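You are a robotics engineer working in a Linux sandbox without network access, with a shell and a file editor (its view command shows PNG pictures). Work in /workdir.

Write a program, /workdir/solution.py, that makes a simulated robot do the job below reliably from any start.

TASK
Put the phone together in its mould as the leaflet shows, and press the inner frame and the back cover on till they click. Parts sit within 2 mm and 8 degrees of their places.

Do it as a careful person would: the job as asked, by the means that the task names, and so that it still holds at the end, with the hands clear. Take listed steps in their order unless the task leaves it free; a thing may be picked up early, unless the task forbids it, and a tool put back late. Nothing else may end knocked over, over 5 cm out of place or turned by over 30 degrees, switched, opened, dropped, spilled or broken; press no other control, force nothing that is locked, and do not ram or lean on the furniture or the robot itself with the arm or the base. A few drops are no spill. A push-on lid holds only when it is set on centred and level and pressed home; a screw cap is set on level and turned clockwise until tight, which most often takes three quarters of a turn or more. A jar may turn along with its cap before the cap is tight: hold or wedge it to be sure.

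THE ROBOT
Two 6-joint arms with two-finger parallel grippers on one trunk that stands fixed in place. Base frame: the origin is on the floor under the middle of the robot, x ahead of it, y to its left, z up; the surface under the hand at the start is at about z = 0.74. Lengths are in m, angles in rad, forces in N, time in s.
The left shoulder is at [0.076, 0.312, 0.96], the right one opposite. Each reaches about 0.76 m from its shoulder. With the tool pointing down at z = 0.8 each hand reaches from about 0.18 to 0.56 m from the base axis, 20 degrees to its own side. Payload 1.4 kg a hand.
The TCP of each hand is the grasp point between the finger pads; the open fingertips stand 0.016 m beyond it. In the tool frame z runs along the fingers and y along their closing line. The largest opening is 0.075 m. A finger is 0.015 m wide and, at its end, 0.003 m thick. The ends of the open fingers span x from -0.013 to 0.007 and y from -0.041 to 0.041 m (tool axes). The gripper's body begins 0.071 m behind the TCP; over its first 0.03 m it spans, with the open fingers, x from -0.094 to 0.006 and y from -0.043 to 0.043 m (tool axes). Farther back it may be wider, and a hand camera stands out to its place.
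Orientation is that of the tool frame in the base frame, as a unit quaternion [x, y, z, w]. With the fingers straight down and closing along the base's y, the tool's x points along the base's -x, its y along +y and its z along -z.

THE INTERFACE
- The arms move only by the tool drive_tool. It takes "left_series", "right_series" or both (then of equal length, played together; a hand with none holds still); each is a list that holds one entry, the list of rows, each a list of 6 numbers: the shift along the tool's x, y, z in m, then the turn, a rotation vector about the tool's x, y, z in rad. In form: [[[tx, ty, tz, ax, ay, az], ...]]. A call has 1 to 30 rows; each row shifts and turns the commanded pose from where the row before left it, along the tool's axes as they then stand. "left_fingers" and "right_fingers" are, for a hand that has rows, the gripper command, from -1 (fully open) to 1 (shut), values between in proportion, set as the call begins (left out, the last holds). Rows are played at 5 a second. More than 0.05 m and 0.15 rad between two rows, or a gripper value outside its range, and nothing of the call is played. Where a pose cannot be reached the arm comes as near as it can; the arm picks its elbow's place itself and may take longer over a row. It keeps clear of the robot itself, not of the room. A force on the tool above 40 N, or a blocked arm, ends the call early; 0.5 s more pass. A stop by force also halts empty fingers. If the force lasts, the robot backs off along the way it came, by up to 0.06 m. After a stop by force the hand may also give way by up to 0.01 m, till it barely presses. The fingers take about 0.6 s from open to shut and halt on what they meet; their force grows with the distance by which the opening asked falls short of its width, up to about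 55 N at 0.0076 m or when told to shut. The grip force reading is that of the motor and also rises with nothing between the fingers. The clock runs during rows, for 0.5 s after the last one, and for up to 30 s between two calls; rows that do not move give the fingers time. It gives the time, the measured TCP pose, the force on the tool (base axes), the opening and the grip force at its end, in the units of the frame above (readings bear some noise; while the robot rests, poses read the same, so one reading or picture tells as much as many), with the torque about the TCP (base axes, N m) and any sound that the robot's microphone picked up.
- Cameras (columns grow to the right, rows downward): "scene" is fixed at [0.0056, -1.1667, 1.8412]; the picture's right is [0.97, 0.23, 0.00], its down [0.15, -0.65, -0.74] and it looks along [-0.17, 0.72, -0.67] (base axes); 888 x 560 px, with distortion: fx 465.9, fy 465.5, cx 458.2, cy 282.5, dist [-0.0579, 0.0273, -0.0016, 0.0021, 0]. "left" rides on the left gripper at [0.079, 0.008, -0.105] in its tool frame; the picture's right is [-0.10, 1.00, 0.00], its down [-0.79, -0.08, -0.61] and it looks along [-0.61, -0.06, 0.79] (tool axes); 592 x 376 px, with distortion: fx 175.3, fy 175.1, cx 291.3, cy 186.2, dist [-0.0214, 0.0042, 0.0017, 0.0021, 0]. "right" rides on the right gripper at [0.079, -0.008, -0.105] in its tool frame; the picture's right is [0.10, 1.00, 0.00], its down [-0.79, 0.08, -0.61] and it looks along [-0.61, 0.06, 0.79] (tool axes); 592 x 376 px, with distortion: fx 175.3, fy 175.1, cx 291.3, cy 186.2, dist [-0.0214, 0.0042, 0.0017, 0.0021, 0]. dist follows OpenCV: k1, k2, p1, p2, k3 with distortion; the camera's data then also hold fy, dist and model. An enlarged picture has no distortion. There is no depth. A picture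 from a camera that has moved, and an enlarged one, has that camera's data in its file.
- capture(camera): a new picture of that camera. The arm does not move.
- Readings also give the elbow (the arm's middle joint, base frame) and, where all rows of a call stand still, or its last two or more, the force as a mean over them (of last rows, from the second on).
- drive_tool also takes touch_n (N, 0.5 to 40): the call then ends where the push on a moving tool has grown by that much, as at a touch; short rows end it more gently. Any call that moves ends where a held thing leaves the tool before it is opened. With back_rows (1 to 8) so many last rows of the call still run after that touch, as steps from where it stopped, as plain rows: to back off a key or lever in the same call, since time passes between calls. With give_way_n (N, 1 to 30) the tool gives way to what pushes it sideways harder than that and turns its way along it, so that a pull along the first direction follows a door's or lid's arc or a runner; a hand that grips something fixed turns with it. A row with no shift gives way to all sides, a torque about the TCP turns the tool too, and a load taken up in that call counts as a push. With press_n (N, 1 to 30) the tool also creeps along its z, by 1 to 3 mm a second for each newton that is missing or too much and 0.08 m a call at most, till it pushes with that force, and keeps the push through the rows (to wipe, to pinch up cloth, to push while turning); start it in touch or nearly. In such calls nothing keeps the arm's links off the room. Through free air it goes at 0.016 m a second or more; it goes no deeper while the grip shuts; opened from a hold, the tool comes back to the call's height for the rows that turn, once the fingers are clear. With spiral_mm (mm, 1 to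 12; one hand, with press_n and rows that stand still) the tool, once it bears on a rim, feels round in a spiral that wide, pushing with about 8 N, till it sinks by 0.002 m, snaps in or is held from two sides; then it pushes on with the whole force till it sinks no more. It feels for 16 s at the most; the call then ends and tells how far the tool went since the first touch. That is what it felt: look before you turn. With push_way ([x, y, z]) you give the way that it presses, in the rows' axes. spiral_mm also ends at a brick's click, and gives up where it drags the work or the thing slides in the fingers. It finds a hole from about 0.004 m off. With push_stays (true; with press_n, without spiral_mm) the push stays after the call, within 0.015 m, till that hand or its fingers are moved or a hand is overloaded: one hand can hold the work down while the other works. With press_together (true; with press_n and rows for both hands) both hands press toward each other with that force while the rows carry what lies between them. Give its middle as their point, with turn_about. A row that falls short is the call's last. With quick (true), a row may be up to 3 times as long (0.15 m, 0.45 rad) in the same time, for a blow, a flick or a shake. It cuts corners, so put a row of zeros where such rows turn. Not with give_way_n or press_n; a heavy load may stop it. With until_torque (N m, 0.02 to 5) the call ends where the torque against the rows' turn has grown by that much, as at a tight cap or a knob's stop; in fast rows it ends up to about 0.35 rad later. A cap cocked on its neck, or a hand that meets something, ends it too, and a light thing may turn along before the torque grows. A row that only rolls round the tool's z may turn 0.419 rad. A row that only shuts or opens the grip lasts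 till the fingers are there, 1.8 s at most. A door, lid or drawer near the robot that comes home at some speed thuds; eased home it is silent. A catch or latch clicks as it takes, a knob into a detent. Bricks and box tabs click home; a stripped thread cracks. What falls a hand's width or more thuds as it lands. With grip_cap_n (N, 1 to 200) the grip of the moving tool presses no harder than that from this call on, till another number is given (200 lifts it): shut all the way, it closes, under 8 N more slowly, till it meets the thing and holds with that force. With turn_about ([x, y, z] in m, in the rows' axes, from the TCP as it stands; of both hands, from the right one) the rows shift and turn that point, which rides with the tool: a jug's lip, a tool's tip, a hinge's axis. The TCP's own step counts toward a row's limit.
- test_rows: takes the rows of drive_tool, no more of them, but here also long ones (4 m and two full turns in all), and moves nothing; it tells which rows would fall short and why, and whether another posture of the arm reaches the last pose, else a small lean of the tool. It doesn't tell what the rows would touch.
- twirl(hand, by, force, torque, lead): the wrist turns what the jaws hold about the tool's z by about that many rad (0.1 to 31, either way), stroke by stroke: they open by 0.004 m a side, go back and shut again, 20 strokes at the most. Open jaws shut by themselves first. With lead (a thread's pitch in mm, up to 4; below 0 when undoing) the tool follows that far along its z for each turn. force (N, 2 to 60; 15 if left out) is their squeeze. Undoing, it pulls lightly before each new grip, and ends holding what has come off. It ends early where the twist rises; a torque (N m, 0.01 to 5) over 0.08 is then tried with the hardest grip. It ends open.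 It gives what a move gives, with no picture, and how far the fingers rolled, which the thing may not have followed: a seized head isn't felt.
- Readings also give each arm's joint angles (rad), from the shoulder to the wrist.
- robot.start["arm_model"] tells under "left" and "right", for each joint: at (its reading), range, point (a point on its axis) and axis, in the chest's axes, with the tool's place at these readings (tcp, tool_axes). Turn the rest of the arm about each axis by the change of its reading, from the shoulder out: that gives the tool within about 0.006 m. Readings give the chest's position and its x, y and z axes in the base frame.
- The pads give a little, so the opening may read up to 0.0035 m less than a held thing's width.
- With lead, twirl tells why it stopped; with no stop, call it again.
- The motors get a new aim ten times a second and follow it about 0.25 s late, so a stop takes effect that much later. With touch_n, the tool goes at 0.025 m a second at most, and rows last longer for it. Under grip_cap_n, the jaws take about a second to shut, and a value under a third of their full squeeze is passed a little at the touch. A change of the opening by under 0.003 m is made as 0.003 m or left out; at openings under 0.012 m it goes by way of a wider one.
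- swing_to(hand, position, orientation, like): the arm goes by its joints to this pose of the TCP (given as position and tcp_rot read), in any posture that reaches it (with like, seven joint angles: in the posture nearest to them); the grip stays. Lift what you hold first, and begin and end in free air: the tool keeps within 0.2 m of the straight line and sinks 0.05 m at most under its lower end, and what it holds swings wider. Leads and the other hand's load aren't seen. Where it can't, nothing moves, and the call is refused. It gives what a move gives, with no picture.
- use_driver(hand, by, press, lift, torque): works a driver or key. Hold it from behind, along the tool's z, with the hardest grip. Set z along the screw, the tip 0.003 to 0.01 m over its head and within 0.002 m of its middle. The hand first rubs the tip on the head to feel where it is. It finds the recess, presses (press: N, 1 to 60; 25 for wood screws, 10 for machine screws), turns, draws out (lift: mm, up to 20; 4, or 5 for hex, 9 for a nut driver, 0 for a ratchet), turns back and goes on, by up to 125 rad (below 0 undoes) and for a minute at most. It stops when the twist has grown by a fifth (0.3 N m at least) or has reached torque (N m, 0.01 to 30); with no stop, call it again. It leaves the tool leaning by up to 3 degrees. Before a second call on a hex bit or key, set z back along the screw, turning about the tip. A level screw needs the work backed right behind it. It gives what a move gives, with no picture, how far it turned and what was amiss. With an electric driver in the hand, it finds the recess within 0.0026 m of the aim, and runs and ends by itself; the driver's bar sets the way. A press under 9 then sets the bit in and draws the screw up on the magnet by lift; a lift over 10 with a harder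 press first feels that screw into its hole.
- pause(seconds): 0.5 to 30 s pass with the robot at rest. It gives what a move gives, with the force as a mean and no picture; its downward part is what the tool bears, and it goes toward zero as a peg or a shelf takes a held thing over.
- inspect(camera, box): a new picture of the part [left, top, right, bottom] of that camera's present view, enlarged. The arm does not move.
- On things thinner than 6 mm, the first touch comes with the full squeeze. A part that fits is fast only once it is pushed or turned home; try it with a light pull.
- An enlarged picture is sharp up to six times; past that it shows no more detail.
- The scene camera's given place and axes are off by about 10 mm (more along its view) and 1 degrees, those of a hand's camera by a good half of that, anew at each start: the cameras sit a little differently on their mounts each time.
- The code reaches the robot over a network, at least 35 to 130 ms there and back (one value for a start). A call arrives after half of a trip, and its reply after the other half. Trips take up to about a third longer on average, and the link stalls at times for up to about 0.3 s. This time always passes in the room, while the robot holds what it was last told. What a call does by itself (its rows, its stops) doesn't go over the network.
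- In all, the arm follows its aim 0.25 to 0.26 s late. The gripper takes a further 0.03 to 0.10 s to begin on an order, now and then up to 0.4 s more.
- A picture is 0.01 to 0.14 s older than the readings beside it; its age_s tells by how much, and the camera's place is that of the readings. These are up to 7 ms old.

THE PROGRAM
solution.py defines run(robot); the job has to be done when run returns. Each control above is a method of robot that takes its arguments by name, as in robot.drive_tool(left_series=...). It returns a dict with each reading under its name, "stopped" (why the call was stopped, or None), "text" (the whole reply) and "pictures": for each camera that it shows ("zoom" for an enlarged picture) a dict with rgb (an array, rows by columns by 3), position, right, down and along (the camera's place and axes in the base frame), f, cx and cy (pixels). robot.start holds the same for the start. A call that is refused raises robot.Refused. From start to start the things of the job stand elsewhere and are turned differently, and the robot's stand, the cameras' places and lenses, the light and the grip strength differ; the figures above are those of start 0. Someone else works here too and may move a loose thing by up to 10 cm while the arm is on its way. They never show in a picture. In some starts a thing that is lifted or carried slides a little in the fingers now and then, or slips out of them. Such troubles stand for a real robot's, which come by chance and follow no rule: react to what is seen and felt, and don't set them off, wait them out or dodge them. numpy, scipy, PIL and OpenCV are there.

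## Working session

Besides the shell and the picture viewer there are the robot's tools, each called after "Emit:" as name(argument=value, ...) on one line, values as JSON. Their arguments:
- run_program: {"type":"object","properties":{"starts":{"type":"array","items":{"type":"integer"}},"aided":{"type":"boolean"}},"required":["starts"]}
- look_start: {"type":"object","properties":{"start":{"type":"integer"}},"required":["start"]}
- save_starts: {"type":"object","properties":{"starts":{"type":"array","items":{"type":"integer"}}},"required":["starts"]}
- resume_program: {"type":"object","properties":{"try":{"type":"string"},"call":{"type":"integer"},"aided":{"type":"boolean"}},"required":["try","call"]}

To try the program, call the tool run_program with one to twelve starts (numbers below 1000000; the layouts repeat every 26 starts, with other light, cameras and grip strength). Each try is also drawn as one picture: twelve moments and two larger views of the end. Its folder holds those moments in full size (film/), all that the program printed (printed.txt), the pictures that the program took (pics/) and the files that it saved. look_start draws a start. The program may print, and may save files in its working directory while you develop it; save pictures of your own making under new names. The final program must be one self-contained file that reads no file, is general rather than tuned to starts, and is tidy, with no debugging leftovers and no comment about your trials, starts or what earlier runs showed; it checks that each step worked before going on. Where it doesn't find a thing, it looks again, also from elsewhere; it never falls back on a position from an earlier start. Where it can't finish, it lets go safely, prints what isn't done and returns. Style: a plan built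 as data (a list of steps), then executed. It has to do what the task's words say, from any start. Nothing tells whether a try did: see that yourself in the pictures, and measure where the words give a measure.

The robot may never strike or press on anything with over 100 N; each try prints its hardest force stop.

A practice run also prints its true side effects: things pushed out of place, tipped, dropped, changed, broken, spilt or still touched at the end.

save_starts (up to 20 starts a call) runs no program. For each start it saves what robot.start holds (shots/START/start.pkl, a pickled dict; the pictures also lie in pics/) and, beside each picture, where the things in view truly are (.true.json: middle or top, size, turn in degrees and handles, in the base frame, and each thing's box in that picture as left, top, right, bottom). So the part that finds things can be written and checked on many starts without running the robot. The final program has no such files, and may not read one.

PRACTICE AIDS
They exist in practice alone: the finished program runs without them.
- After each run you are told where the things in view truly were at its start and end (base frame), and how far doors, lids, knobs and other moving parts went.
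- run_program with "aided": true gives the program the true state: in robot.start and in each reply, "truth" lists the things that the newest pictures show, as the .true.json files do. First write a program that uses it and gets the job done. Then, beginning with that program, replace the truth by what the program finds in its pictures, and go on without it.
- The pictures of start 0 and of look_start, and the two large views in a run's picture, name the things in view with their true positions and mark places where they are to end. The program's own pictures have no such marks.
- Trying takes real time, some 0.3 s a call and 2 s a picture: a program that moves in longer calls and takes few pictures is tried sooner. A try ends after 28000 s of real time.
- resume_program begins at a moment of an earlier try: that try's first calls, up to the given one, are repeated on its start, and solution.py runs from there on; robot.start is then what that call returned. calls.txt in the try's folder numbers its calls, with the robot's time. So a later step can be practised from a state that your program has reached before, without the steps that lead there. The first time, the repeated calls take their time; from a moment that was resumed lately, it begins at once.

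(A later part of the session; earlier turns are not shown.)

```bash
cd /workdir && cut -c1-230 runs/049_start175/log.txt | head -150
```

```text
  AIM right c 0
  AIM left c 1
acquire left [-6.85 7.00 5.81 0.38 0.30 0.33] [518.39 133.63 753.75 -0.00 -0.00 -90.11] c 10
  L0l t15 c16 tip [-15.3 -46.7 149.5] d [ 1.3 -0.2 -0.3] mat 1.00/345 mat 1.00/345 rul 1.00/63 
MOULD True [-0.12 -19.76 0.00 0.00 0.00 0.01]
  L1l t19 c22 tip [-138.7  -37.8  149.4] d [1.7 2.1 0.7] all 0.92/668 mat 1.00/417 mou 0.91/286 rul 1.00/89 
  L2l t24 c28 tip [ 94.2 -62.6 147.9] d [-3.6  0.4 -2.2] all 0.98/511 mat 1.00/284 mou 0.96/236 rul 1.00/37 
cand inner frame ((0.78 -147.98 84.28 -2.96 -0.03) (0.38 -43.17 79.58 -3.21 3.11) (0.37 -133.95 84.48 -3.21 -0.21))
cand battery ((0.85 0.14 88.80 -3.71 3.02) (0.44 1.57 60.04 -3.43 3.01) (0.39 -1.16 111.03 -3.39 3.33))
cand back cover ((0.87 148.06 85.43 -3.49 -0.17) (0.39 -39.24 88.85 -3.23 2.01) (0.34 17.28 -36.26 -3.20 0.03))
cand logic board ((0.84 149.87 -75.09 -3.07 3.06) (0.34 149.09 -60.00 -3.13 3.14) (0.34 150.64 -89.89 -3.13 2.84))
cand charging board ((0.86 -140.20 -74.94 -2.96 -4.01) (0.45 22.31 105.70 -3.19 2.96) (0.42 24.22 84.31 -3.21 3.17))
cand loudspeaker ((0.90 -200.15 -74.90 -3.25 5.60) (0.47 64.06 1.02 -3.17 0.15) (0.46 17.91 73.09 -3.15 4.63))
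cand large camera ((0.89 139.95 -14.90 -3.17 6.23) (0.48 212.83 106.83 -3.20 -10.00) (0.45 -21.77 95.45 -3.22 -4.18))
cand small camera ((0.79 200.04 -14.95 -3.20 0.24) (0.57 210.75 105.17 -3.21 -11.64) (0.46 80.22 -39.52 -3.18 0.82))
cand earpiece ((0.73 205.19 -100.07 -3.22 -2.35) (0.62 4.13 71.66 -3.21 2.22) (0.55 -1.95 71.29 -3.19 3.39))
cand motor ((0.76 -140.02 -14.96 -3.24 0.02) (0.43 204.11 -59.18 -3.21 0.02) (0.37 196.69 -63.14 -3.20 0.02))
cand selfie camera ((0.86 205.04 -59.92 -3.20 0.68) (0.62 192.92 105.83 -3.21 -2.05) (0.50 9.01 -66.47 -3.19 -2.88))
STATE logic board 28
PICK logic board left spot [0.00 0.00 -0.35 0.00 0.00 90.00] roll/pitch [  0. -12.] elbows (1.09 1.25) cost 8.70 cpu 1.13 c 28
  L3l t58 c32 tip [148.6 -72.1  20.9] d [-0.8 -0.2 -0.9] all 0.85/438 mat 1.00/146 mou 0.87/186 -++rul 0.98/52 log 0.94/188 [149.90 -74.82 -3.20 0.00 0.00 2.95] 
  AIM left c 33
  L4l t64 c37 tip [150.4 -73.5   0.5] d [ 0.9 -0.9 -0.4] all 0.92/405 mat 1.00/127 mou 0.88/169 ++rul 0.96/46 log 1.00/200 [149.92 -74.87 -3.20 0.00 0.00 2.97] 
  L5l t68 c40 tip [149.1 -73.5  -2.1] d [ 0.1 -0.4 -0.2] all 0.84/367 mat 0.99/127 mou 0.85/164 ++rul 0.67/32 log 0.99/198 [149.85 -74.89 -3.20 0.00 0.00 2.97] 
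  HOPS 2 first [-0.3  0.6 -1. ] rms [0.8 0.2 0.2] bias [ 0.1 -0.1  0.1 -0.   0.   0.1]
  CLOSED at [-0.24 0.64 -0.03 0.22 0.14 0.02] opening 29.10 of 30 kick [-0.9 -2.  -3.2]
  L6l t72 c44 tip [148.  -75.   -5.1] d [-0.2  0.4  0.2] all 0.89/372 mat 1.00/146 mou 0.85/182 ++rul 1.00/49 log 1.00/170 [147.93 -75.12 -3.10 0.52 0.34 2.79] 
TROUBLE the fingers have a poor hold on the logic board c 44
STATE logic board 46
  L7l t80 c53 tip [ 112.6 -119.   149.4] d [-0.5  0.1  0.4] all 0.86/855 mat 1.00/279 mou 0.96/295 +++++++rul 1.00/49 
cand logic board ((0.89 148.00 -75.19 -3.56 2.80) (0.36 148.79 -89.99 -3.66 2.98) (0.36 147.39 -61.22 -3.74 2.70))
  L8l t88 c56 tip [150.9 -72.5  31.9] d [ 0.  -0.3  0. ] all 0.90/369 mat 1.00/139 mou 0.95/142 -++-rul 1.00/29 log 0.96/193 [148.18 -74.63 -4.06 0.71 -0.53 2.98] 
  L9l t91 c59 tip [112.4 -16.5  19.2] d [-0.3 -0.4 -0.8] all 0.88/347 mat 1.00/133 mou 0.93/145 --+rul 1.00/26 log 0.81/163 [147.87 -75.06 -3.29 0.12 0.01 2.91] 
PICK logic board left spot [0.00 0.00 -0.35 0.00 0.00 90.00] roll/pitch [  0. -12.] elbows (1.08 1.24) cost 8.75 cpu 1.02 c 59
  L10l t97 c63 tip [150.6 -69.1  26.1] d [0.4 1.4 0.4] all 0.88/460 mat 1.00/148 mou 0.87/193 -++rul 1.00/52 log 0.91/182 [147.84 -75.16 -3.20 0.00 0.00 2.78] 
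  AIM left c 64
  L11l t103 c68 tip [147.6 -73.3   2.7] d [ 0.  -0.2 -0. ] all 0.92/417 mat 1.00/133 mou 0.88/175 ++rul 1.00/50 log 1.00/200 [147.86 -75.19 -3.20 0.00 0.00 2.81] 
  L12l t110 c72 tip [147.9 -74.3  -2.1] d [0.4 0.1 0.3] all 0.92/401 mat 1.00/127 mou 0.88/168 ++rul 1.00/49 log 1.00/200 [147.84 -75.24 -3.20 0.00 0.00 2.81] 
  HOPS 3 first [-0.2  0.5  0.8] rms [0.2 0.6 0.6] bias [-0.   0.1 -0.1  0.  -0.2 -0.1]
  CLOSED at [-0.68 -0.12 0.03 0.01 -0.04 -0.03] opening 29.10 of 30 kick [ 0.1 -0.   0. ]
  L13l t115 c76 tip [148.  -74.2  -2. ] d [-0.   0.   0.1] all 0.92/391 mat 1.00/146 mou 0.89/192 ++rul 1.00/49 log 1.00/176 [147.90 -75.23 -3.00 0.22 -0.99 2.86] 
     held 1.00/116 29.10 [0.10 0.00 -0.21 0.01 0.02 0.01] to seat [102.80 -44.21 -5.00 0.22 -0.99 2.89]
  IN HAND [-0.69 -0.10 -0.10 1.00 0.14 -0.08]
  L14l t121 c80 tip [ 46.1 -31.7  16.9] d [0.9 0.1 0.2] mou 0.83/640 !mat 0.00/0 
     held 0.96/111 29.10 [0.13 -0.00 -0.28 0.01 0.05 -0.01] to seat [0.81 -1.70 13.96 -0.28 0.07 0.05]
  AIM left c 81
  L15l t126 c85 tip [ 45.4 -30.8  10.2] d [-0.  -0.3  0.4] mou 0.81/641 !mat 0.00/0 
     held 0.97/112 29.10 [0.06 -0.00 -0.16 0.01 0.01 -0.01] to seat [0.10 -0.90 7.23 -0.01 0.09 -0.05]
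  L16l t133 c89 tip [ 45.4 -29.7   5.8] d [ 0.3 -0.1 -0. ] mou 0.79/631 !mat 1.00/10 
     held 0.98/114 29.10 [-0.01 0.01 -0.03 0.01 -0.06 -0.00] to seat [0.18 0.21 2.77 -0.15 -0.16 -0.03]
  HOPS 3 first [ 0.2 -0.5 -0.3] rms [0.1 0.4 0.4] bias [-0.  -0.   0.  -0.   0.   0.1]
  RELEASE logic board [0.18 0.21 2.77 -0.15 -0.16 -0.03] spare 2 c 89
     kick [ 0.3 -0.2 -0.1]
  L17l t139 c94 tip [ 44.4 -31.7  17.9] d [-0.5  0.4  0.3] mou 0.79/727 !mat 0.00/0 log 1.00/116 [45.30 -30.80 2.12 0.32 -0.51 -0.26] 
  L18l t145 c99 tip [-16.1   1.6  18.3] d [ 0.9 -0.2  0.6] mou 0.89/893 !mat 0.00/0 log 0.99/115 [45.28 -30.71 1.96 0.27 0.09 -0.12] 
  OFFSET logic board [0.15 0.17 -0.04 0.27 0.09 -0.05] sd z 0.15 c 99
STATE charging board 99
PICK charging board left spot [9.60 0.00 -0.25 0.00 0.00 0.00] roll/pitch [ 0. -6.] elbows (1.79 1.20) cost 10.15 cpu 0.69 c 99
  L19l t152 c103 tip [-129.1  -75.8   21.1] d [0.2 1.4 0.6] !all 0.61/399 all 0.82/259 mat 0.86/108 mou 0.82/160 ++-!rul 0.61/35 cha 1.00/146 [-139.65 -74.90 -3.20 0.00 0.00 -4.04] 
  AIM left c 104
  L20l t159 c108 tip [-129.7  -76.7   -0.4] d [-0.8 -0.4 -0.3] all 0.86/312 mat 0.93/78 mou 0.78/121 ++!rul 0.35/15 cha 1.00/146 [-139.66 -74.96 -3.20 0.00 0.00 -4.06] 
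  L21l t162 c111 tip [-129.4  -76.2   -3. ] d [-0.1  0.2  0.1] all 0.87/304 mat 0.94/75 mou 0.80/119 ++!rul 0.29/12 cha 0.99/144 [-139.67 -74.96 -3.20 0.00 0.00 -4.07] 
  HOPS 2 first [ 0.3 -0.6 -1.4] rms [0.1 0.7 0.3] bias [-0.1 -0.1 -0.1  0.1 -0.2  0. ]
  CLOSED at [-0.14 -0.54 -0.27 -0.04 0.07 0.11] opening 26.90 of 28 kick [-0.5 -0.5 -0.2]
  L22l t166 c115 tip [-129.5  -76.9   -3. ] d [ 0.4 -0.2  0.2] all 0.88/253 mat 0.99/70 mou 0.84/118 ++!rul 0.38/10 cha 1.00/135 [-140.41 -76.11 -3.08 0.31 -1.55 -3.70] 
     held 1.00/54 26.90 [0.06 -0.01 -0.45 -0.02 -0.29 -0.00] to seat [-81.49 -72.64 -5.08 0.31 -1.55 -3.64]
  IN HAND [0.48 -0.11 -0.66 -0.56 1.63 -0.27]
  L23l t172 c119 tip [-49.6  -4.3  20.3] d [-1.2 -0.1 -1. ] mou 0.92/587 mat 1.00/56 
     held 1.00/54 26.90 [-0.17 -0.02 -0.15 0.00 0.71 -0.05] to seat [-1.74 -0.55 18.56 -0.29 0.18 0.01]
  AIM left c 120
  L24l t178 c124 tip [-46.1  -3.4  11.1] d [ 1.  -0.   0.1] mou 0.92/585 mat 1.00/53 
     held 1.00/54 26.90 [-0.18 -0.02 -0.10 -0.00 0.69 -0.05] to seat [1.88 0.42 9.27 0.23 -0.03 -0.24]
  L25l t206 c136 tip [-48.9  -3.1   6.5] d [-0.3  0.2  0.5] mou 0.83/512 mat 1.00/51 
     held 1.00/54 26.90 [0.13 -0.03 -0.56 -0.02 -0.12 -0.03] to seat [-1.00 0.38 4.67 0.16 0.02 0.07]
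  L26l t235 c148 tip [-47.9  -3.    5.4] d [0.  0.2 0.1] mou 0.82/517 mat 1.00/51 
     held 1.00/54 26.90 [-0.10 -0.02 -0.21 0.00 0.83 -0.04] to seat [-0.11 0.48 3.64 0.09 -0.03 0.15]
  HOPS 21 first [0.8 0.3 1.2] rms [0.7 0.9 0.9] bias [-0.  -0.1  0.  -0.2 -0.  -0.2]
  RELEASE charging board [-0.11 0.48 3.64 0.09 -0.03 0.15] spare 8 c 148
     kick [0.2 0.3 0.1]
  L27l t241 c153 tip [-47.7  -2.8  18.8] d [-0.1 -0.2  0. ] mou 0.89/772 mat 1.00/35 cha 1.00/54 [-58.86 -2.96 2.25 -1.37 1.27 -0.12] 
  L28l t244 c156 tip [-13.7 -64.4  18.2] d [-0.4  0.3 -0.5] mou 0.90/645 mat 0.99/71 cha 0.76/41 [-58.81 -3.02 2.38 -1.37 0.67 0.04] 
  OFFSET charging board [-0.24 0.40 0.38 -1.37 0.66 0.21] sd z 0.36 c 156
STATE large camera 156
PICK large camera left spot [0.00 0.00 0.47 0.00 0.00 0.00] roll/pitch [  0. -21.] elbows (0.88 1.04) cost 11.75 cpu 1.69 c 156
  L29l t250 c160 tip [142.  -12.5  20.7] d [-1.6 -0.3 -0.9] all 0.88/264 mat 1.00/154 mou 0.93/105 rul 0.79/26 lar 0.98/82 [140.31 -15.17 -3.20 0.00 0.00 6.08] 
  AIM left c 161
  L30l t255 c165 tip [143.  -15.7   5.5] d [ 1.3 -0.6  0.8] all 0.97/244 mat 0.98/101 mou 0.96/110 rul 0.88/29 lar 0.98/82 [140.32 -15.20 -3.20 0.00 0.00 6.08] 
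  L31l t262 c169 tip [143.4 -14.4  -0.9] d [-0.2 -0.2 -0.6] all 0.96/233 mat 1.00/91 mou 0.94/108 rul 0.94/31 lar 0.95/80 [140.26 -15.23 -3.20 0.00 0.00 6.11] 
  L32l t268 c173 tip [143.4 -13.9  -0.7] d [ 0.  0. -0.] all 0.96/235 mat 1.00/91 mou 0.94/109 rul 0.97/33 lar 0.95/80 [140.21 -15.22 -3.20 0.00 0.00 6.12] 
  HOPS 5 first [-1.5 -0.3  0.9] rms [0.7 0.8 0.9] bias [ 0.   0.  -0.1  0.1 -0.  -0. ]
  CLOSED at [0.42 0.97 -0.52 0.08 -0.20 -0.08] opening 14.60 of 15 kick [ 0.6 -0.5  0.2]
  L33l t271 c176 tip [143.3 -14.1  -0.7] d [-0.7  0.4 -0.2] all 0.97/195 mat 1.00/87 mou 0.94/109 rul 0.88/30 lar 0.78/49 [140.35 -14.46 -1.96 -2.29 1.27 6.07] 
     held 0.77/49 14.60 [-0.19 0.00 0.28 0.00 -0.08 -0.00] to seat [76.57 -15.06 -3.96 -2.29 1.26 6.21]
  IN HAND [0.11 0.09 -1.72 2.24 -1.56 -0.02]
  L34l t277 c180 tip [68.5 -1.  19.3] d [ 1.2 -0.5  0.5] mou 0.87/507 mat 1.00/28 
     held 0.89/57 14.60 [-0.11 0.01 0.13 0.01 -1.57 0.00] to seat [1.78 -1.84 16.00 -2.52 1.55 -0.14]
  AIM left c 181
  L35l t282 c185 tip [65.3 -0.7 11.7] d [-0.7  0.5 -0.1] mou 0.88/478 mat 1.00/29 
     held 0.83/53 14.60 [-0.13 0.01 0.05 0.01 -1.90 0.00] to seat [-1.54 -1.38 8.41 -2.54 1.52 -0.10]
  L36l t300 c193 tip [66.1  0.5  7.5] d [-0.6  0.1 -0.1] mou 0.82/446 mat 1.00/29 
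     held 0.88/56 14.60 [-0.17 0.01 -0.01 0.01 -2.31 -0.00] to seat [-0.94 -0.32 4.25 -2.22 1.71 0.15]
  L37l t312 c199 tip [67.9  1.   8.7] d [ 0.1 -0.1  0.1] mou 0.81/443 mat 1.00/28 
     held 0.88/56 14.60 [-0.17 0.01 -0.02 0.01 -2.30 -0.00] to seat [0.73 0.19 5.42 -2.13 1.53 0.12]
  L38l t315 c202 tip [67.6  1.1  6.9] d [0.5 0.  0.3] mou 0.87/473 !mat 0.60/18 
     held 0.88/56 14.60 [-0.15 0.01 -0.05 0.01 -2.33 -0.00] to seat [0.25 0.09 3.61 -2.28 1.64 0.13]
  HOPS 12 first [-0.7 -1.9  0.1] rms [0.6 0.8 0.8] bias [-0.  -0.  -0.1  0.1 -0.  -0.1]
  RELEASE large camera [0.32 0.20 3.61 -0.04 0.08 0.13] spare 2 c 202
  FINGERS 17 got 18.50 c 203
     kick [-0.2 -2.   0.3]
  L39l t322 c207 tip [66.8 -2.4 18.2] d [-0.4 -0.1 -0.1] mou 0.86/482 mat 1.00/27 lar 0.94/79 [64.62 0.15 1.84 0.11 -1.01 -0.24] MOULD MOVED 0.7
  L40l t324 c210 tip [135.8  -2.3  20.5] d [-1.7 -0.2 -1.3] mou 0.77/208 !mat 0.00/0 lar 0.99/83 [64.40 0.17 2.13 -0.02 -0.61 -0.29] 
  OFFSET large camera [0.34 -0.22 0.13 -0.01 -0.61 -0.07] sd z 0.16 c 210
STATE small camera 210
PICK small camera left spot [0.00 0.00 0.42 0.00 0.00 90.00] roll/pitch [  0. -30.] elbows (0.87 1.54) cost 12.63 cpu 3.48 c 210
  L41l t334 c214 tip [201.  -11.1  18.3] d [ 2.4 -0.5 -0.6] all 0.75/232 mat 1.00/74 mou 0.86/132 --sma 0.78/62 [200.08 -15.54 -3.20 0.00 0.00 0.32] 
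  AIM left c 215
  L42l t340 c219 tip [201.  -12.3   6.4] d [ 1.1 -1.  -0.2] all 0.79/217 mat 0.99/69 mou 0.86/128 --sma 0.76/61 [200.11 -15.52 -3.20 0.00 0.00 0.31] 
  L43l t370 c231 tip [200.7 -10.6   3.2] d [ 0.3 -0.3 -0.2] all 0.79/213 mat 1.00/69 mou 0.88/124 --sma 0.80/64 [200.13 -15.52 -3.20 0.00 0.00 0.26] 
  L44l t384 c238 tip [200.3 -11.1   1.1] d [0.3 0.2 0.7] all 0.80/215 mat 1.00/68 mou 0.89/125 --sma 0.82/66 [200.13 -15.51 -3.20 0.00 0.00 0.28] 
  HOPS 16 first [-0.1  0.2  1.8] rms [1.  1.  1.9] bias [-0.1  0.1 -0.3  0.2 -0.2  0.1]
  CLOSED at [0.36 -0.16 0.42 -0.05 0.01 -0.07] opening 10.40 of 11 kick [ 0.3 -0.2  0.3]
  L45l t388 c241 tip [200.3 -11.3   1.1] d [-0.3  0.  -0.3] all 0.76/213 mat 1.00/80 mou 0.88/124 --sma 0.94/59 [200.13 -15.57 -2.25 0.69 2.42 0.26] 
     held 0.94/59 10.40 [-0.06 0.00 0.08 -0.00 -0.07 0.00] to seat [154.66 -15.83 -4.25 0.69 2.42 0.40]
  IN HAND [0.25 -0.15 -0.53 -2.43 0.70 -0.06]
  L46l t394 c245 tip [46.6  5.5 21.8] d [0.7 0.8 1.9] mou 0.75/652 !mat 0.67/14 
     held 0.87/55 10.40 [-0.08 -0.01 0.15 -0.01 0.14 -0.00] to seat [1.00 0.61 16.47 0.55 2.16 -0.07]
  AIM left c 246
  L47l t399 c250 tip [46.1  4.7 11.4] d [ 0.5 -0.1 -0.2] mou 0.77/641 mat 1.00/22 
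     held 0.90/57 10.40 [-0.12 -0.00 0.17 -0.00 -0.09 0.01] to seat [0.50 -0.25 5.97 0.65 2.52 -0.04]
  L48l t411 c256 tip [45.4  5.4  8.6] d [0.4 0.2 0.3] mou 0.78/636 mat 1.00/21 
     held 0.90/57 10.40 [-0.12 0.01 0.12 0.00 0.36 0.00] to seat [-0.14 0.32 3.22 0.91 2.22 0.22]
  HOPS 5 first [ 0.  -0.1 -0.4] rms [0.4 0.8 0.7] bias [-0.1  0.  -0.  -0.1 -0.1 -0.1]
  RELEASE small camera [-0.03 0.29 3.22 0.22 -0.21 0.21] spare 2 c 256
  FINGERS 13 got 11.50 c 257
     kick [-0.5 -0.   0.3]
  L49l t417 c261 tip [44.2  3.6 17.7] d [-0.4 -0.  -0.2] mou 0.67/565 mat 1.00/20 sma 0.78/62 [45.16 0.83 2.23 1.67 -0.23 -0.34] 
  L50l t423 c266 tip [-25.6   3.8  19.9] d [0.4 0.1 0.7] mou 0.73/616 mat 0.96/24 sma 0.85/68 [45.24 1.02 2.07 1.83 -0.34 -0.28] 
  OFFSET small camera [-0.25 0.42 0.07 1.83 -0.34 -0.10] sd z 0.16 c 266
STATE earpiece 266
PICK earpiece left spot [0.00 0.00 0.45 0.00 0.00 0.00] roll/pitch [  0. -21.] elbows (1.13 1.35) cost 10.09 cpu 1.06 c 266
  L51l t431 c270 tip [203.6 -96.6  19.8] d [-4.2  2.6 -2.8] all 0.75/135 mat 0.77/91 +rul 1.00/22 ear 0.87/87 [204.95 -100.16 -3.20 0.00 0.00 -2.97] 
  AIM left c 271
  L52l t437 c275 tip [ 209.1 -101.3    3.9] d [ 0.5 -0.3  0.1] all 0.87/157 mat 0.97/114 +rul 0.90/18 ear 0.92/92 [204.91 -100.10 -3.20 0.00 0.00 -2.91] 
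  L53l t449 c281 tip [208.2 -99.7  -0.6] d [-1.   0.7 -0.5] all 0.83/150 mat 0.89/104 +rul 1.00/21 ear 0.94/94 [204.91 -100.09 -3.20 0.00 0.00 -2.89] 
  HOPS 5 first [ 0.8 -0.7  0.1] rms [1.3 0.5 1.1] bias [-0. -0. -0. -0.  0.  0.]
  CLOSED at [0.39 0.57 -0.35 -0.14 0.12 -0.08] opening 14.60 of 15 kick [-1.4  0.4 -0.6]
  L54l t452 c284 tip [ 207.7 -100.1   -0.9] d [ 0.9 -0.8  0.3] all 0.92/132 mat 1.00/116 +rul 1.00/22 ear 0.90/77 [204.12 -100.01 -2.98 -5.22 0.12 -2.39] 
     held 1.00/50 14.60 [0.08 -0.00 -0.26 0.01 -0.76 -0.01] to seat [136.46 -58.20 -4.98 -5.22 0.11 -2.23]
  IN HAND [0.72 0.13 -0.84 4.98 0.24 -0.62]
  L55l t457 c288 tip [ 73.7 -42.2  21.1] d [1.8 0.2 1.5] mou 0.79/359 !mat 0.59/10 
```

```bash
cd /workdir && cut -c1-200 runs/049_start175/log.txt | sed -n 150,215p; cat src/90_dev.py | sed -n 230,365p
```

```text
  L55l t457 c288 tip [ 73.7 -42.2  21.1] d [1.8 0.2 1.5] mou 0.79/359 !mat 0.59/10 
     held 1.00/50 14.60 [0.04 0.00 -0.22 0.01 -0.62 -0.01] to seat [2.42 -0.74 17.02 -4.94 -0.20 -0.43]
  AIM left c 289
  L56l t463 c293 tip [ 71.9 -42.5  11.4] d [ 0.2 -0.8 -0.2] mou 0.89/407 !mat 0.00/0 
     held 1.00/50 14.60 [0.04 0.00 -0.23 0.01 -0.71 -0.01] to seat [0.74 -0.82 7.29 -5.17 -0.35 0.05]
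  L57l t491 c305 tip [ 71.2 -40.9   9.9] d [-1.4  0.4  0. ] mou 0.87/393 !mat 0.00/0 
     held 1.00/50 14.60 [0.07 -0.00 -0.29 0.00 -0.78 -0.01] to seat [-0.16 0.87 5.76 -5.04 -0.20 0.18]
  L58l t495 c308 tip [ 71.9 -42.3   9.7] d [ 0.4 -0.2  0.4] mou 0.91/413 !mat 0.00/0 
     held 1.00/50 14.60 [0.07 -0.00 -0.28 0.00 -0.80 -0.01] to seat [0.72 -0.28 5.60 -5.11 -0.53 -0.31]
  L59l t498 c311 tip [ 71.3 -41.9   8.5] d [-0.3  0.   0.1] mou 0.91/397 !mat 0.00/0 
     held 1.00/50 14.60 [0.06 -0.00 -0.26 0.00 -0.78 -0.01] to seat [0.06 0.17 4.35 -5.09 -0.33 -0.11]
  HOPS 13 first [ 0.4 -0.1 -1.5] rms [0.7 0.8 0.7] bias [ 0.  -0.1  0.1 -0.1  0.3  0.2]
  RELEASE earpiece [0.05 0.35 4.34 -0.10 -0.09 -0.11] spare 2 c 311
     kick [-0.7  0.4 -0. ]
  L60l t504 c316 tip [ 70.1 -43.8  18.4] d [ 0.6 -0.5 -0.2] mou 0.90/405 !mat 0.00/0 ear 1.00/50 [67.66 -42.20 2.10 0.55 -1.27 -0.55] 
  L61l t507 c319 tip [104.9  18.6  23.1] d [ 0.5  0.6 -1.3] mou 0.83/292 !mat 0.00/0 ear 0.79/43 [67.10 -42.63 2.43 1.42 -1.17 0.03] MOULD MOVED 0.5
  OFFSET earpiece [-0.37 0.16 0.43 1.42 -1.17 0.18] sd z 0.25 c 319
STATE selfie camera 319
PICK selfie camera left spot [0.00 0.00 0.28 0.00 0.00 90.00] roll/pitch [  0. -21.] elbows (0.87 1.40) cost 10.93 cpu 2.29 c 319
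  L62l t516 c323 tip [202.6 -60.4  11.4] d [ 0.5 -0.9 -0.9] !all 0.55/204 !all 0.53/182 !all 0.55/203 !all 0.53/184 all 0.53/185 !mat 0.31/36 mou 0.80/165 rul 0.74/25 !sel 0.71/54 [204.80 -61.31 -3.50
  AIM left c 324
  L63l t524 c328 tip [204.6 -59.4   3.7] d [0.1 0.1 0.2] !all 0.61/202 !all 0.59/178 all 0.60/199 !mat 0.14/19 mou 0.84/160 rul 0.90/28 sel 0.84/64 [204.76 -61.96 -3.20 0.00 0.00 0.32] 
  L64l t536 c334 tip [204.9 -59.3  -0.5] d [ 0.5 -0.3  0.4] !all 0.57/185 !all 0.54/160 all 0.62/202 !mat 0.20/22 mou 0.84/158 rul 0.87/27 sel 0.76/58 [204.76 -61.90 -3.20 0.00 0.00 0.29] 
  HOPS 5 first [-0.2 -0.5 -0.1] rms [0.7 0.5 0.9] bias [-0.  -0.2  0.2 -0.3  0.   0.1]
  CLOSED at [-0.32 -0.17 -0.11 0.14 0.07 0.18] opening 0.30 of 8 kick [0.7 0.8 1.9]
TROUBLE the fingers did not shut on the selfie camera c 335
STATE selfie camera 336
acquire right [-2.09 2.22 -9.37 0.41 -0.04 -0.05] [505.35 140.97 752.22 0.00 0.00 -87.79] c 344
  L65r t562 c350 tip [215.6 -82.2 153.2] d [-2.5  5.5  2. ] all 0.67/463 mat 0.65/292 !mou 0.06/70 ++rul 1.00/89 
cand selfie camera ((0.37 88.92 -66.58 -2.08 2.73) (0.35 254.00 -43.38 -5.38 -45.47) (0.34 207.56 -64.00 -1.78 -17.56))
  L66l t574 c358 tip [-16.1 -45.7 150. ] d [0.2 1.4 1.2] all 0.65/617 mat 1.00/345 !mou 0.15/131 +++-+rul 1.00/63 
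  L67l t578 c364 tip [-141.9  -40.1  148.2] d [ 1.7 -0.5 -0.3] all 0.63/692 mat 1.00/414 !mou 0.03/105 +-+-+rul 1.00/89 
  L68l t582 c370 tip [ 94.7 -63.  149.8] d [-2.6  1.9  0. ] all 0.72/597 mat 1.00/283 !mou 0.35/121 +++rul 1.00/37 
cand selfie camera ((0.63 194.83 109.04 -6.50 2.94) (0.52 31.25 -68.78 4.99 1.46) (0.48 11.96 -66.01 -6.91 2.04))
TROUBLE the selfie camera is not where it was c 373
  L69l t590 c373 tip [191.2  96.5  28.8] d [1.1 0.3 1.3] !all 0.60/110 mat 0.86/56 mat 0.95/62 - 
TROUBLE the selfie camera is not where it was c 376
  L70l t594 c376 tip [ 35.7 -63.1  34.9] d [ 0.6 -2.6 -0.7] mou 0.77/617 !mat 0.00/0 !sel 0.50/38 [29.94 -70.43 3.87 0.62 -0.43 0.34] !sel 0.47/36 [29.86 -70.73 4.59 -0.03 -0.70 -0.04] 
  L71l t598 c382 tip [-185.  -125.7  150.8] d [0.8 2.3 0.8] all 0.66/565 mat 0.99/416 !mou 0.25/104 +---rul 1.00/89 
  L72l t602 c388 tip [ -19.6 -123.8  149. ] d [-2.2  0.5 -0.6] all 0.70/689 mat 1.00/383 !mou 0.04/105 -+++-rul 0.92/82 
  L73r t612 c395 tip [ 208.5 -116.2  150.6] d [0.7 1.8 0.5] all 0.78/499 mat 1.00/360 !mou 0.08/56 +-rul 0.99/88 
cand selfie camera ((0.54 5.34 -63.78 -7.49 1.66) (0.52 12.01 -63.72 -7.82 1.93) (0.45 36.70 -66.14 -2.89 11.72))
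TROUBLE the selfie camera is not where it was c 399
  L74l t624 c399 tip [ 11.  -57.7  27.9] d [ 0.7 -1.5  0.3] mou 0.80/605 !mat 0.00/0 !sel 0.37/28 [7.33 -65.17 -11.43 -0.41 1.80 1.17] !sel 0.37/28 [7.32 -65.20 -11.33 -0.45 1.67 0.92] 
TROUBLE the selfie camera is not where it was c 401
  L75l t624 c401 tip [ 11.  -57.7  27.9] d [ 0.  0. -0.] mou 0.79/605 !mat 0.00/0 !sel 0.38/29 [12.56 -65.54 -10.15 0.64 0.90 0.93] !sel 0.41/31 [10.97 -67.13 -4.42 3.41 -1.23 1.94] 
  L76l t629 c407 tip [118.7 -12.9 147. ] d [-0.5  1.6  0.8] all 0.74/433 mat 0.96/218 !mou 0.09/50 ++- 
  L77l t633 c413 tip [-24.4   1.4 150.5] d [ 1.6 -0.6  0.7] !all 0.60/573 !all 0.61/355 all 0.60/572 mat 1.00/303 !mou 0.04/76 +---rul 1.00/26 
  L78l t638 c419 tip [-184.9   14.6  152.6] d [1.  0.1 0.9] !all 0.48/385 !all 0.55/304 !all 0.47/373 all 0.61/337 !mat 0.17/84 mou 0.91/267 --- 
cand selfie camera ((0.57 194.02 108.06 -5.44 2.53) (0.51 -0.19 64.96 6.33 3.05) (0.47 85.92 23.69 -7.48 1.35))
  L79l t647 c422 tip [-2.3 64.6 30.7] d [-2.4  0.6 -0.6] !all 0.58/205 !all 0.55/149 all 0.57/203 mat 0.91/95 !mou 0.07/48 +!sel 0.72/55 [-0.07 64.82 3.99 0.51 0.71 3.17] sel 0.72/55 [-0.08 64.79 4.02
  L80l t652 c425 tip [66.4 65.5 31.4] d [-0.5  0.2 -1.1] all 0.68/303 mat 0.86/118 !mou 0.08/33 ++!sel 0.66/50 [0.65 66.73 1.94 1.50 -0.52 2.90] sel 0.61/46 [0.66 76.48 4.54 0.50 0.93 2.55] 
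PICK selfie camera left spot [0.00 0.00 0.28 0.00 0.00 90.00] roll/pitch [ -0. -24.] elbows (0.93 1.47) cost 11.18 cpu 3.32 c 425
  L81l t659 c429 tip [ 3.2 75.  15.8] d [ 2.2 -1.7 -0.1] !all 0.41/132 !all 0.60/132 !all 0.36/116 all 0.60/132 !mat 0.00/0 mou 0.89/134 -!sel 0.32/24 [0.73 76.23 4.79 0.38 0.87 2.47] sel 0.64/49 [0.8
  AIM left c 430
  L82l t666 c434 tip [ 0.6 75.3  8.6] d [ 0.2 -0.4 -0. ] all 0.68/134 !mat 0.00/0 mou 0.95/136 !sel 0.29/22 [0.63 73.51 4.10 0.82 0.73 2.28] sel 0.64/49 [-0.21 72.72 4.03 0.75 0.61 2.85] 
  L83l t684 c442 tip [-1.1 77.   7.8] d [-0.7  0.2  0.2] all 0.76/148 !mat 0.00/0 mou 0.94/133 !sel 0.63/48 [-0.22 72.77 3.96 0.73 0.52 2.85] sel 0.67/51 [0.60 72.88 3.91 0.77 0.54 2.53] 
  L84l t687 c445 tip [-0.2 77.   7.4] d [ 0.3 -0.2 -0.1] all 0.76/149 !mat 0.00/0 mou 0.94/132 !sel 0.55/42 [0.61 73.04 3.78 0.83 0.42 2.58] sel 0.63/48 [1.67 72.87 3.93 0.73 0.55 3.07] 
  L85l t691 c448 tip [ 0.6 77.   6.8] d [-1.6  0.4 -0.3] !all 0.45/123 !all 0.17/95 all 0.76/149 !mat 0.00/0 mou 0.95/135 !sel 0.67/51 [1.99 73.18 3.71 0.87 0.22 2.09] sel 0.66/50 [2.04 72.95 3.88 0.7
  L86l t697 c452 tip [ 2.6 75.3  6.1] d [ 1.8 -0.5  0.3] !all 0.28/110 !all 0.14/92 all 0.77/150 !mat 0.00/0 mou 0.95/136 !sel 0.64/49 [2.04 72.93 3.84 0.78 0.23 2.22] sel 0.66/50 [2.05 72.85 3.86 0.7
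  L87l t701 c455 tip [ 1.5 75.9  7.2] d [ 0.1 -0.   0.1] all 0.79/155 !mat 0.00/0 mou 0.95/135 !sel 0.64/49 [1.98 73.00 3.83 0.82 0.16 2.29] sel 0.63/48 [1.96 73.07 3.84 0.80 0.15 2.18] 
  HOPS 12 first [-0.3 -1.  -2.6] rms [0.8 1.  1.2] bias [-0.  -0.  -0.2  0.2  0.   0.1]
  CLOSED at [-0.36 0.38 0.20 0.23 -0.16 -0.14] opening 0.00 of 8 kick [ 1.6 -0.6  0.9]
TROUBLE the fingers did not shut on the selfie camera c 456
STATE selfie camera 457
  L88l t713 c465 tip [-24.9  -6.8 150.8] d [-1.4  1.5  0.5] all 0.62/616 mat 1.00/313 !mou 0.03/102 +--+rul 1.00/33 
    call()


@around(Hands, "lay")
def _(call, self, part):
    save_state(self, part.name)
    return call()


@around(Hands, "press")
def _(call, self, part, opening):
    save_state(self, "press " + part.name)
    return call()


@around(Hands, "check")
def _(call, self, *parts):
    save_state(self, "check")
    CHECKING[0] = True
    try:
        return call()
    finally:
        CHECKING[0] = False


CHECKING = [False]


@around(Sight, "seek")
def _(call, self, model, T, *a, **k):
    found = call()
    part = next((p for p in PARTS if p.marks is model), None)
    if CHECKING[0] and part:
        note("     check", part, "%.2f/%d" % (found.share, found.count), twist(inv(T) @ found.T))
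    return found


@around(Hands, "nudge")
def _(call, self, part, way):
    save_state(self, "nudge")
    return call()


@around(Hands, "take_off")
def _(call, self, part):
    save_state(self, "take off " + part.name)
    return call()


for step in FILLING + CLOSING + REOPENING:
    step.action = getattr(Hands, step.action.__name__)
NOW = [0]


def trouble_init(self, text):
    Exception.__init__(self, text)
    note("TROUBLE", text, "c", CALLS[0])


Trouble.__init__ = trouble_init


class Counting:
    def __init__(self, robot):
        self.robot, self.start, self.Refused = robot, robot.start, robot.Refused

    def __getattr__(self, name):
        def call(**arguments):
            CALLS[0] += 1
            reply = getattr(self.robot, name)(**arguments)
            NOW[0] = reply.get("time_s", NOW[0])
            if reply.get("heard"):
                note("  HEARD", reply["heard"], "c", CALLS[0])
            return reply
        return call


def all_parts():
    return {p.name: p for p in INNER_PARTS + [FRAME, COVER]}


class Saver(pickle.Pickler):
    def persistent_id(self, x):
        if isinstance(x, Counting):
            return "robot"
        if isinstance(x, Part):
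            return "part:" + x.name
        if isinstance(x, type) and globals().get(x.__name__) is x and x.__module__ == Part.__module__:
            return "class:" + x.__name__


def save_state(bench, tag=""):
    for arm in bench.arms:
        arm.lens = dict(arm.lens, rgb=np.zeros(arm.lens["rgb"].shape[:2] + (0,), np.uint8))
    with open(f"state_{CALLS[0]}.pkl", "wb") as f:
        Saver(f, 2).dump(bench)
    note("STATE", tag, CALLS[0])


def load_state(robot, data, calls):
    import io

    class Loader(pickle.Unpickler):
        def persistent_load(self, x):
            return robot if x == "robot" else all_parts()[x[5:]] if x.startswith("part:") else globals()[x[6:]]
    CALLS[0] = calls
    BENCH[0] = Loader(io.BytesIO(zlib.decompress(base64.b64decode(data)))).load()
    b = BENCH[0]
    if not hasattr(b, "setbacks"):
        b.setbacks = 0
        b.stands = {p: flat(-(s[0, 3] - s[1, 3]) / 2 * s[0, 0] - (s[2, 3] - s[3, 3]) / 2 * s[2, 0], -(s[0, 3] - s[1, 3]) / 2 * s[0, 1] - (s[2, 3] - s[3, 3]) / 2 * s[2, 1], PEDESTAL, np.arctan2(s[0, 1], s[0, 0])) for p, s in b.stands.items()}
    if not hasattr(b, "stocked"):
        b.stocked = True
        b.mats.insert(0, next(a.errors.frame() for a in b.arms if a.sighted))
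        for a in b.arms:
            a.calibrated = a.sighted
    return b


STATE, plain_run, EXPERIMENT = None, run, None


def run(robot):
    robot = Counting(robot)
    try:
        if STATE:
            EXPERIMENT(load_state(robot, *STATE))
        else:
            plain_run(robot)
    except Exception:
        note(traceback.format_exc())
    finally:
        note("END calls", CALLS[0], "cpu", time.process_time())
        pickle.dump(LOOKS, open("looks.pkl", "wb"))
        pickle.dump(HOPS, open("hops.pkl", "wb"))
        print("\n".join(l[-200:] for l in LOG if l.startswith("Traceback")))
```

```bash
cd /workdir && cat dev/v.py dev/m8.py; cat runs/049_start175/printed.txt | head -40; python3 dev/v.py 049_start175 62.0 62.1 64.0 65.0
```

```text
"""v.py run k1 k2 ... : close-ups of looks (k = last picture, k.i picture i)"""
from common import *
PARTS={p.name:p for p in INNER_PARTS+[FRAME,COVER]}
def load(run):
    L=pickle.load(open(glob.glob(f'runs/{run}*/looks.pkl')[0] if not run.endswith('pkl') else run,'rb'))
    return L
def pics(l): return [Picture(dict(p,rgb=cv2.imdecode(p['png'],1))) for p in l['pictures']]
if __name__=='__main__':
    ims=[];plain='-p' in sys.argv;K=2 if '-2' in sys.argv else 1
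    for a in [a for a in sys.argv[1:] if a[0]!='-']:
        if '_' in a: L=load(a);continue
        k,_,i=a.partition('.');l=L[int(k)];p=pics(l)[int(i or -1)]
        im=cv2.resize(p.rgb.astype(np.uint8),None,fx=K,fy=K,interpolation=cv2.INTER_CUBIC)
        if not plain:
            for q in l['fits']:
                if q['model']: draw(p,Edges(**q['model']),q['eye']@q['found']['T'],(),(255,0,0),im,K)
                elif i=='0': draw(p,MAT_EDGE if q['name']=='mat' else MOULD,q['eye']@q['found']['T'],l['solids'],(0,255,0),im,K)
        cv2.putText(im,a,(3,16),0,.6,(255,255,0),2);ims.append(im)
    sheet(ims,'pics/a.png',3 if K==1 else 2)
from common import *
from v import load,pics
PP={p.name:p for p in PARTS}
def shown(S,T,m,l,me):
    P=carry(T,m.seen_from(carry(inv(T),S.eye)))
    sol=[PP[n].solid@inv(U) for n,U in l['loose'].items() if n!=me]+[PP[n].solid@inv(l['mould']@PP[n].seat) for n in l['fitted']]
    return m[~hidden(P,S.eye,placed(GUIDES,l['mould']),-.3)&~hidden(P,S.eye,sol,.7)]
ims=[]
for a in sys.argv[1:]:
    if '_' in a: L=load(a);continue
    l=L[int(a)];f=l['fits'][0] if l['fits'] else None
    f=[f for f in l['fits'] if f['name']=='mat'][-1]
    S=Sight(pics(l),f['eye']@f['found']['T'],l['solids']);print(a,[round(p.f) for p in S.pictures],S.eye)
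    p=S.pictures[0];K=2;im=cv2.resize(p.rgb.astype(np.uint8),None,fx=K,fy=K,interpolation=cv2.INTER_CUBIC)
    for n,m,T in [('mat',MAT_EDGE,np.eye(4)),('mould',MOULD,l['mould'])]+[(n,PP[n].edges,T) for n,T in l['loose'].items()]:
        m=shown(S,T,m,l,n)
        if not len(m.cues): continue
        g=S.fit(m,T,[3,3,2,.01,.01,.02],narrowing(3),grain=.3);h=S.fit(m,T,[.001]*6,(.6,),grain=.3) if 0 else None
        out=[]
        for pr in S.probes(m,T,2):
            o,c=pr.matches();met=c&(abs(o)<np.maximum(.2*pr.scale,.7))
            for nm,k in (('x',pr.endwise),('y',~pr.endwise)):
                if k.any(): out.append('%s n%d clear%d met%d px%.1f'%(nm,k.sum(),(c&k).sum(),(met&k).sum(),np.median(o[c&k]) if (c&k).any() else 0))
        print('  ',n,'own %.2f/%d'%(g.share,g.count),twist(inv(T)@g.T)*D6,out)
        U=S.T@T;P=m.seen_from(inv(U)[:3,3]);k=~hidden(carry(U,P),np.zeros(3),S.solids)&p.shows(carry(U,P),4)
        if k.any():
            pr=Probe(p,P[k],m[k],U,2);o,c=pr.matches()
            for u,oo,cc,s in zip(p.project(carry(U,P[k])),o,c,pr.scale):
                col=(0,0,0) if not cc else (0,255,0) if abs(oo)<max(.2*s,.7) else (255,0,0) if oo>0 else (255,0,255)
                cv2.circle(im,tuple(np.rint(((u+.5)*K-.5)*16).astype(int).tolist()),26,col,-1,cv2.LINE_AA,4)
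    ims.append(im)
sheet(ims,'pics/a.png',2)
Trouble: the fingers have a poor hold on the logic board
Trouble: the fingers did not shut on the selfie camera
Trouble: the fingers did not shut on the selfie camera
Trouble: the selfie camera was not found
Trouble: the fingers did not shut on the selfie camera
Trouble: the selfie camera is not where it was
Trouble: the fingers did not shut on the selfie camera
Trouble: the fingers did not shut on the selfie camera
Trouble: the selfie camera was not found
Trouble: the fingers did not shut on the selfie camera
Not done: lay the selfie camera in; lay the motor in; lay the loudspeaker in; lay the battery in; check the parts at the camera end; check the other parts; nudge the loudspeaker clear of the frame's corner; lay the inner frame on; press the inner frame on; lay the back cover on; press the back cover on; take the hands away
```

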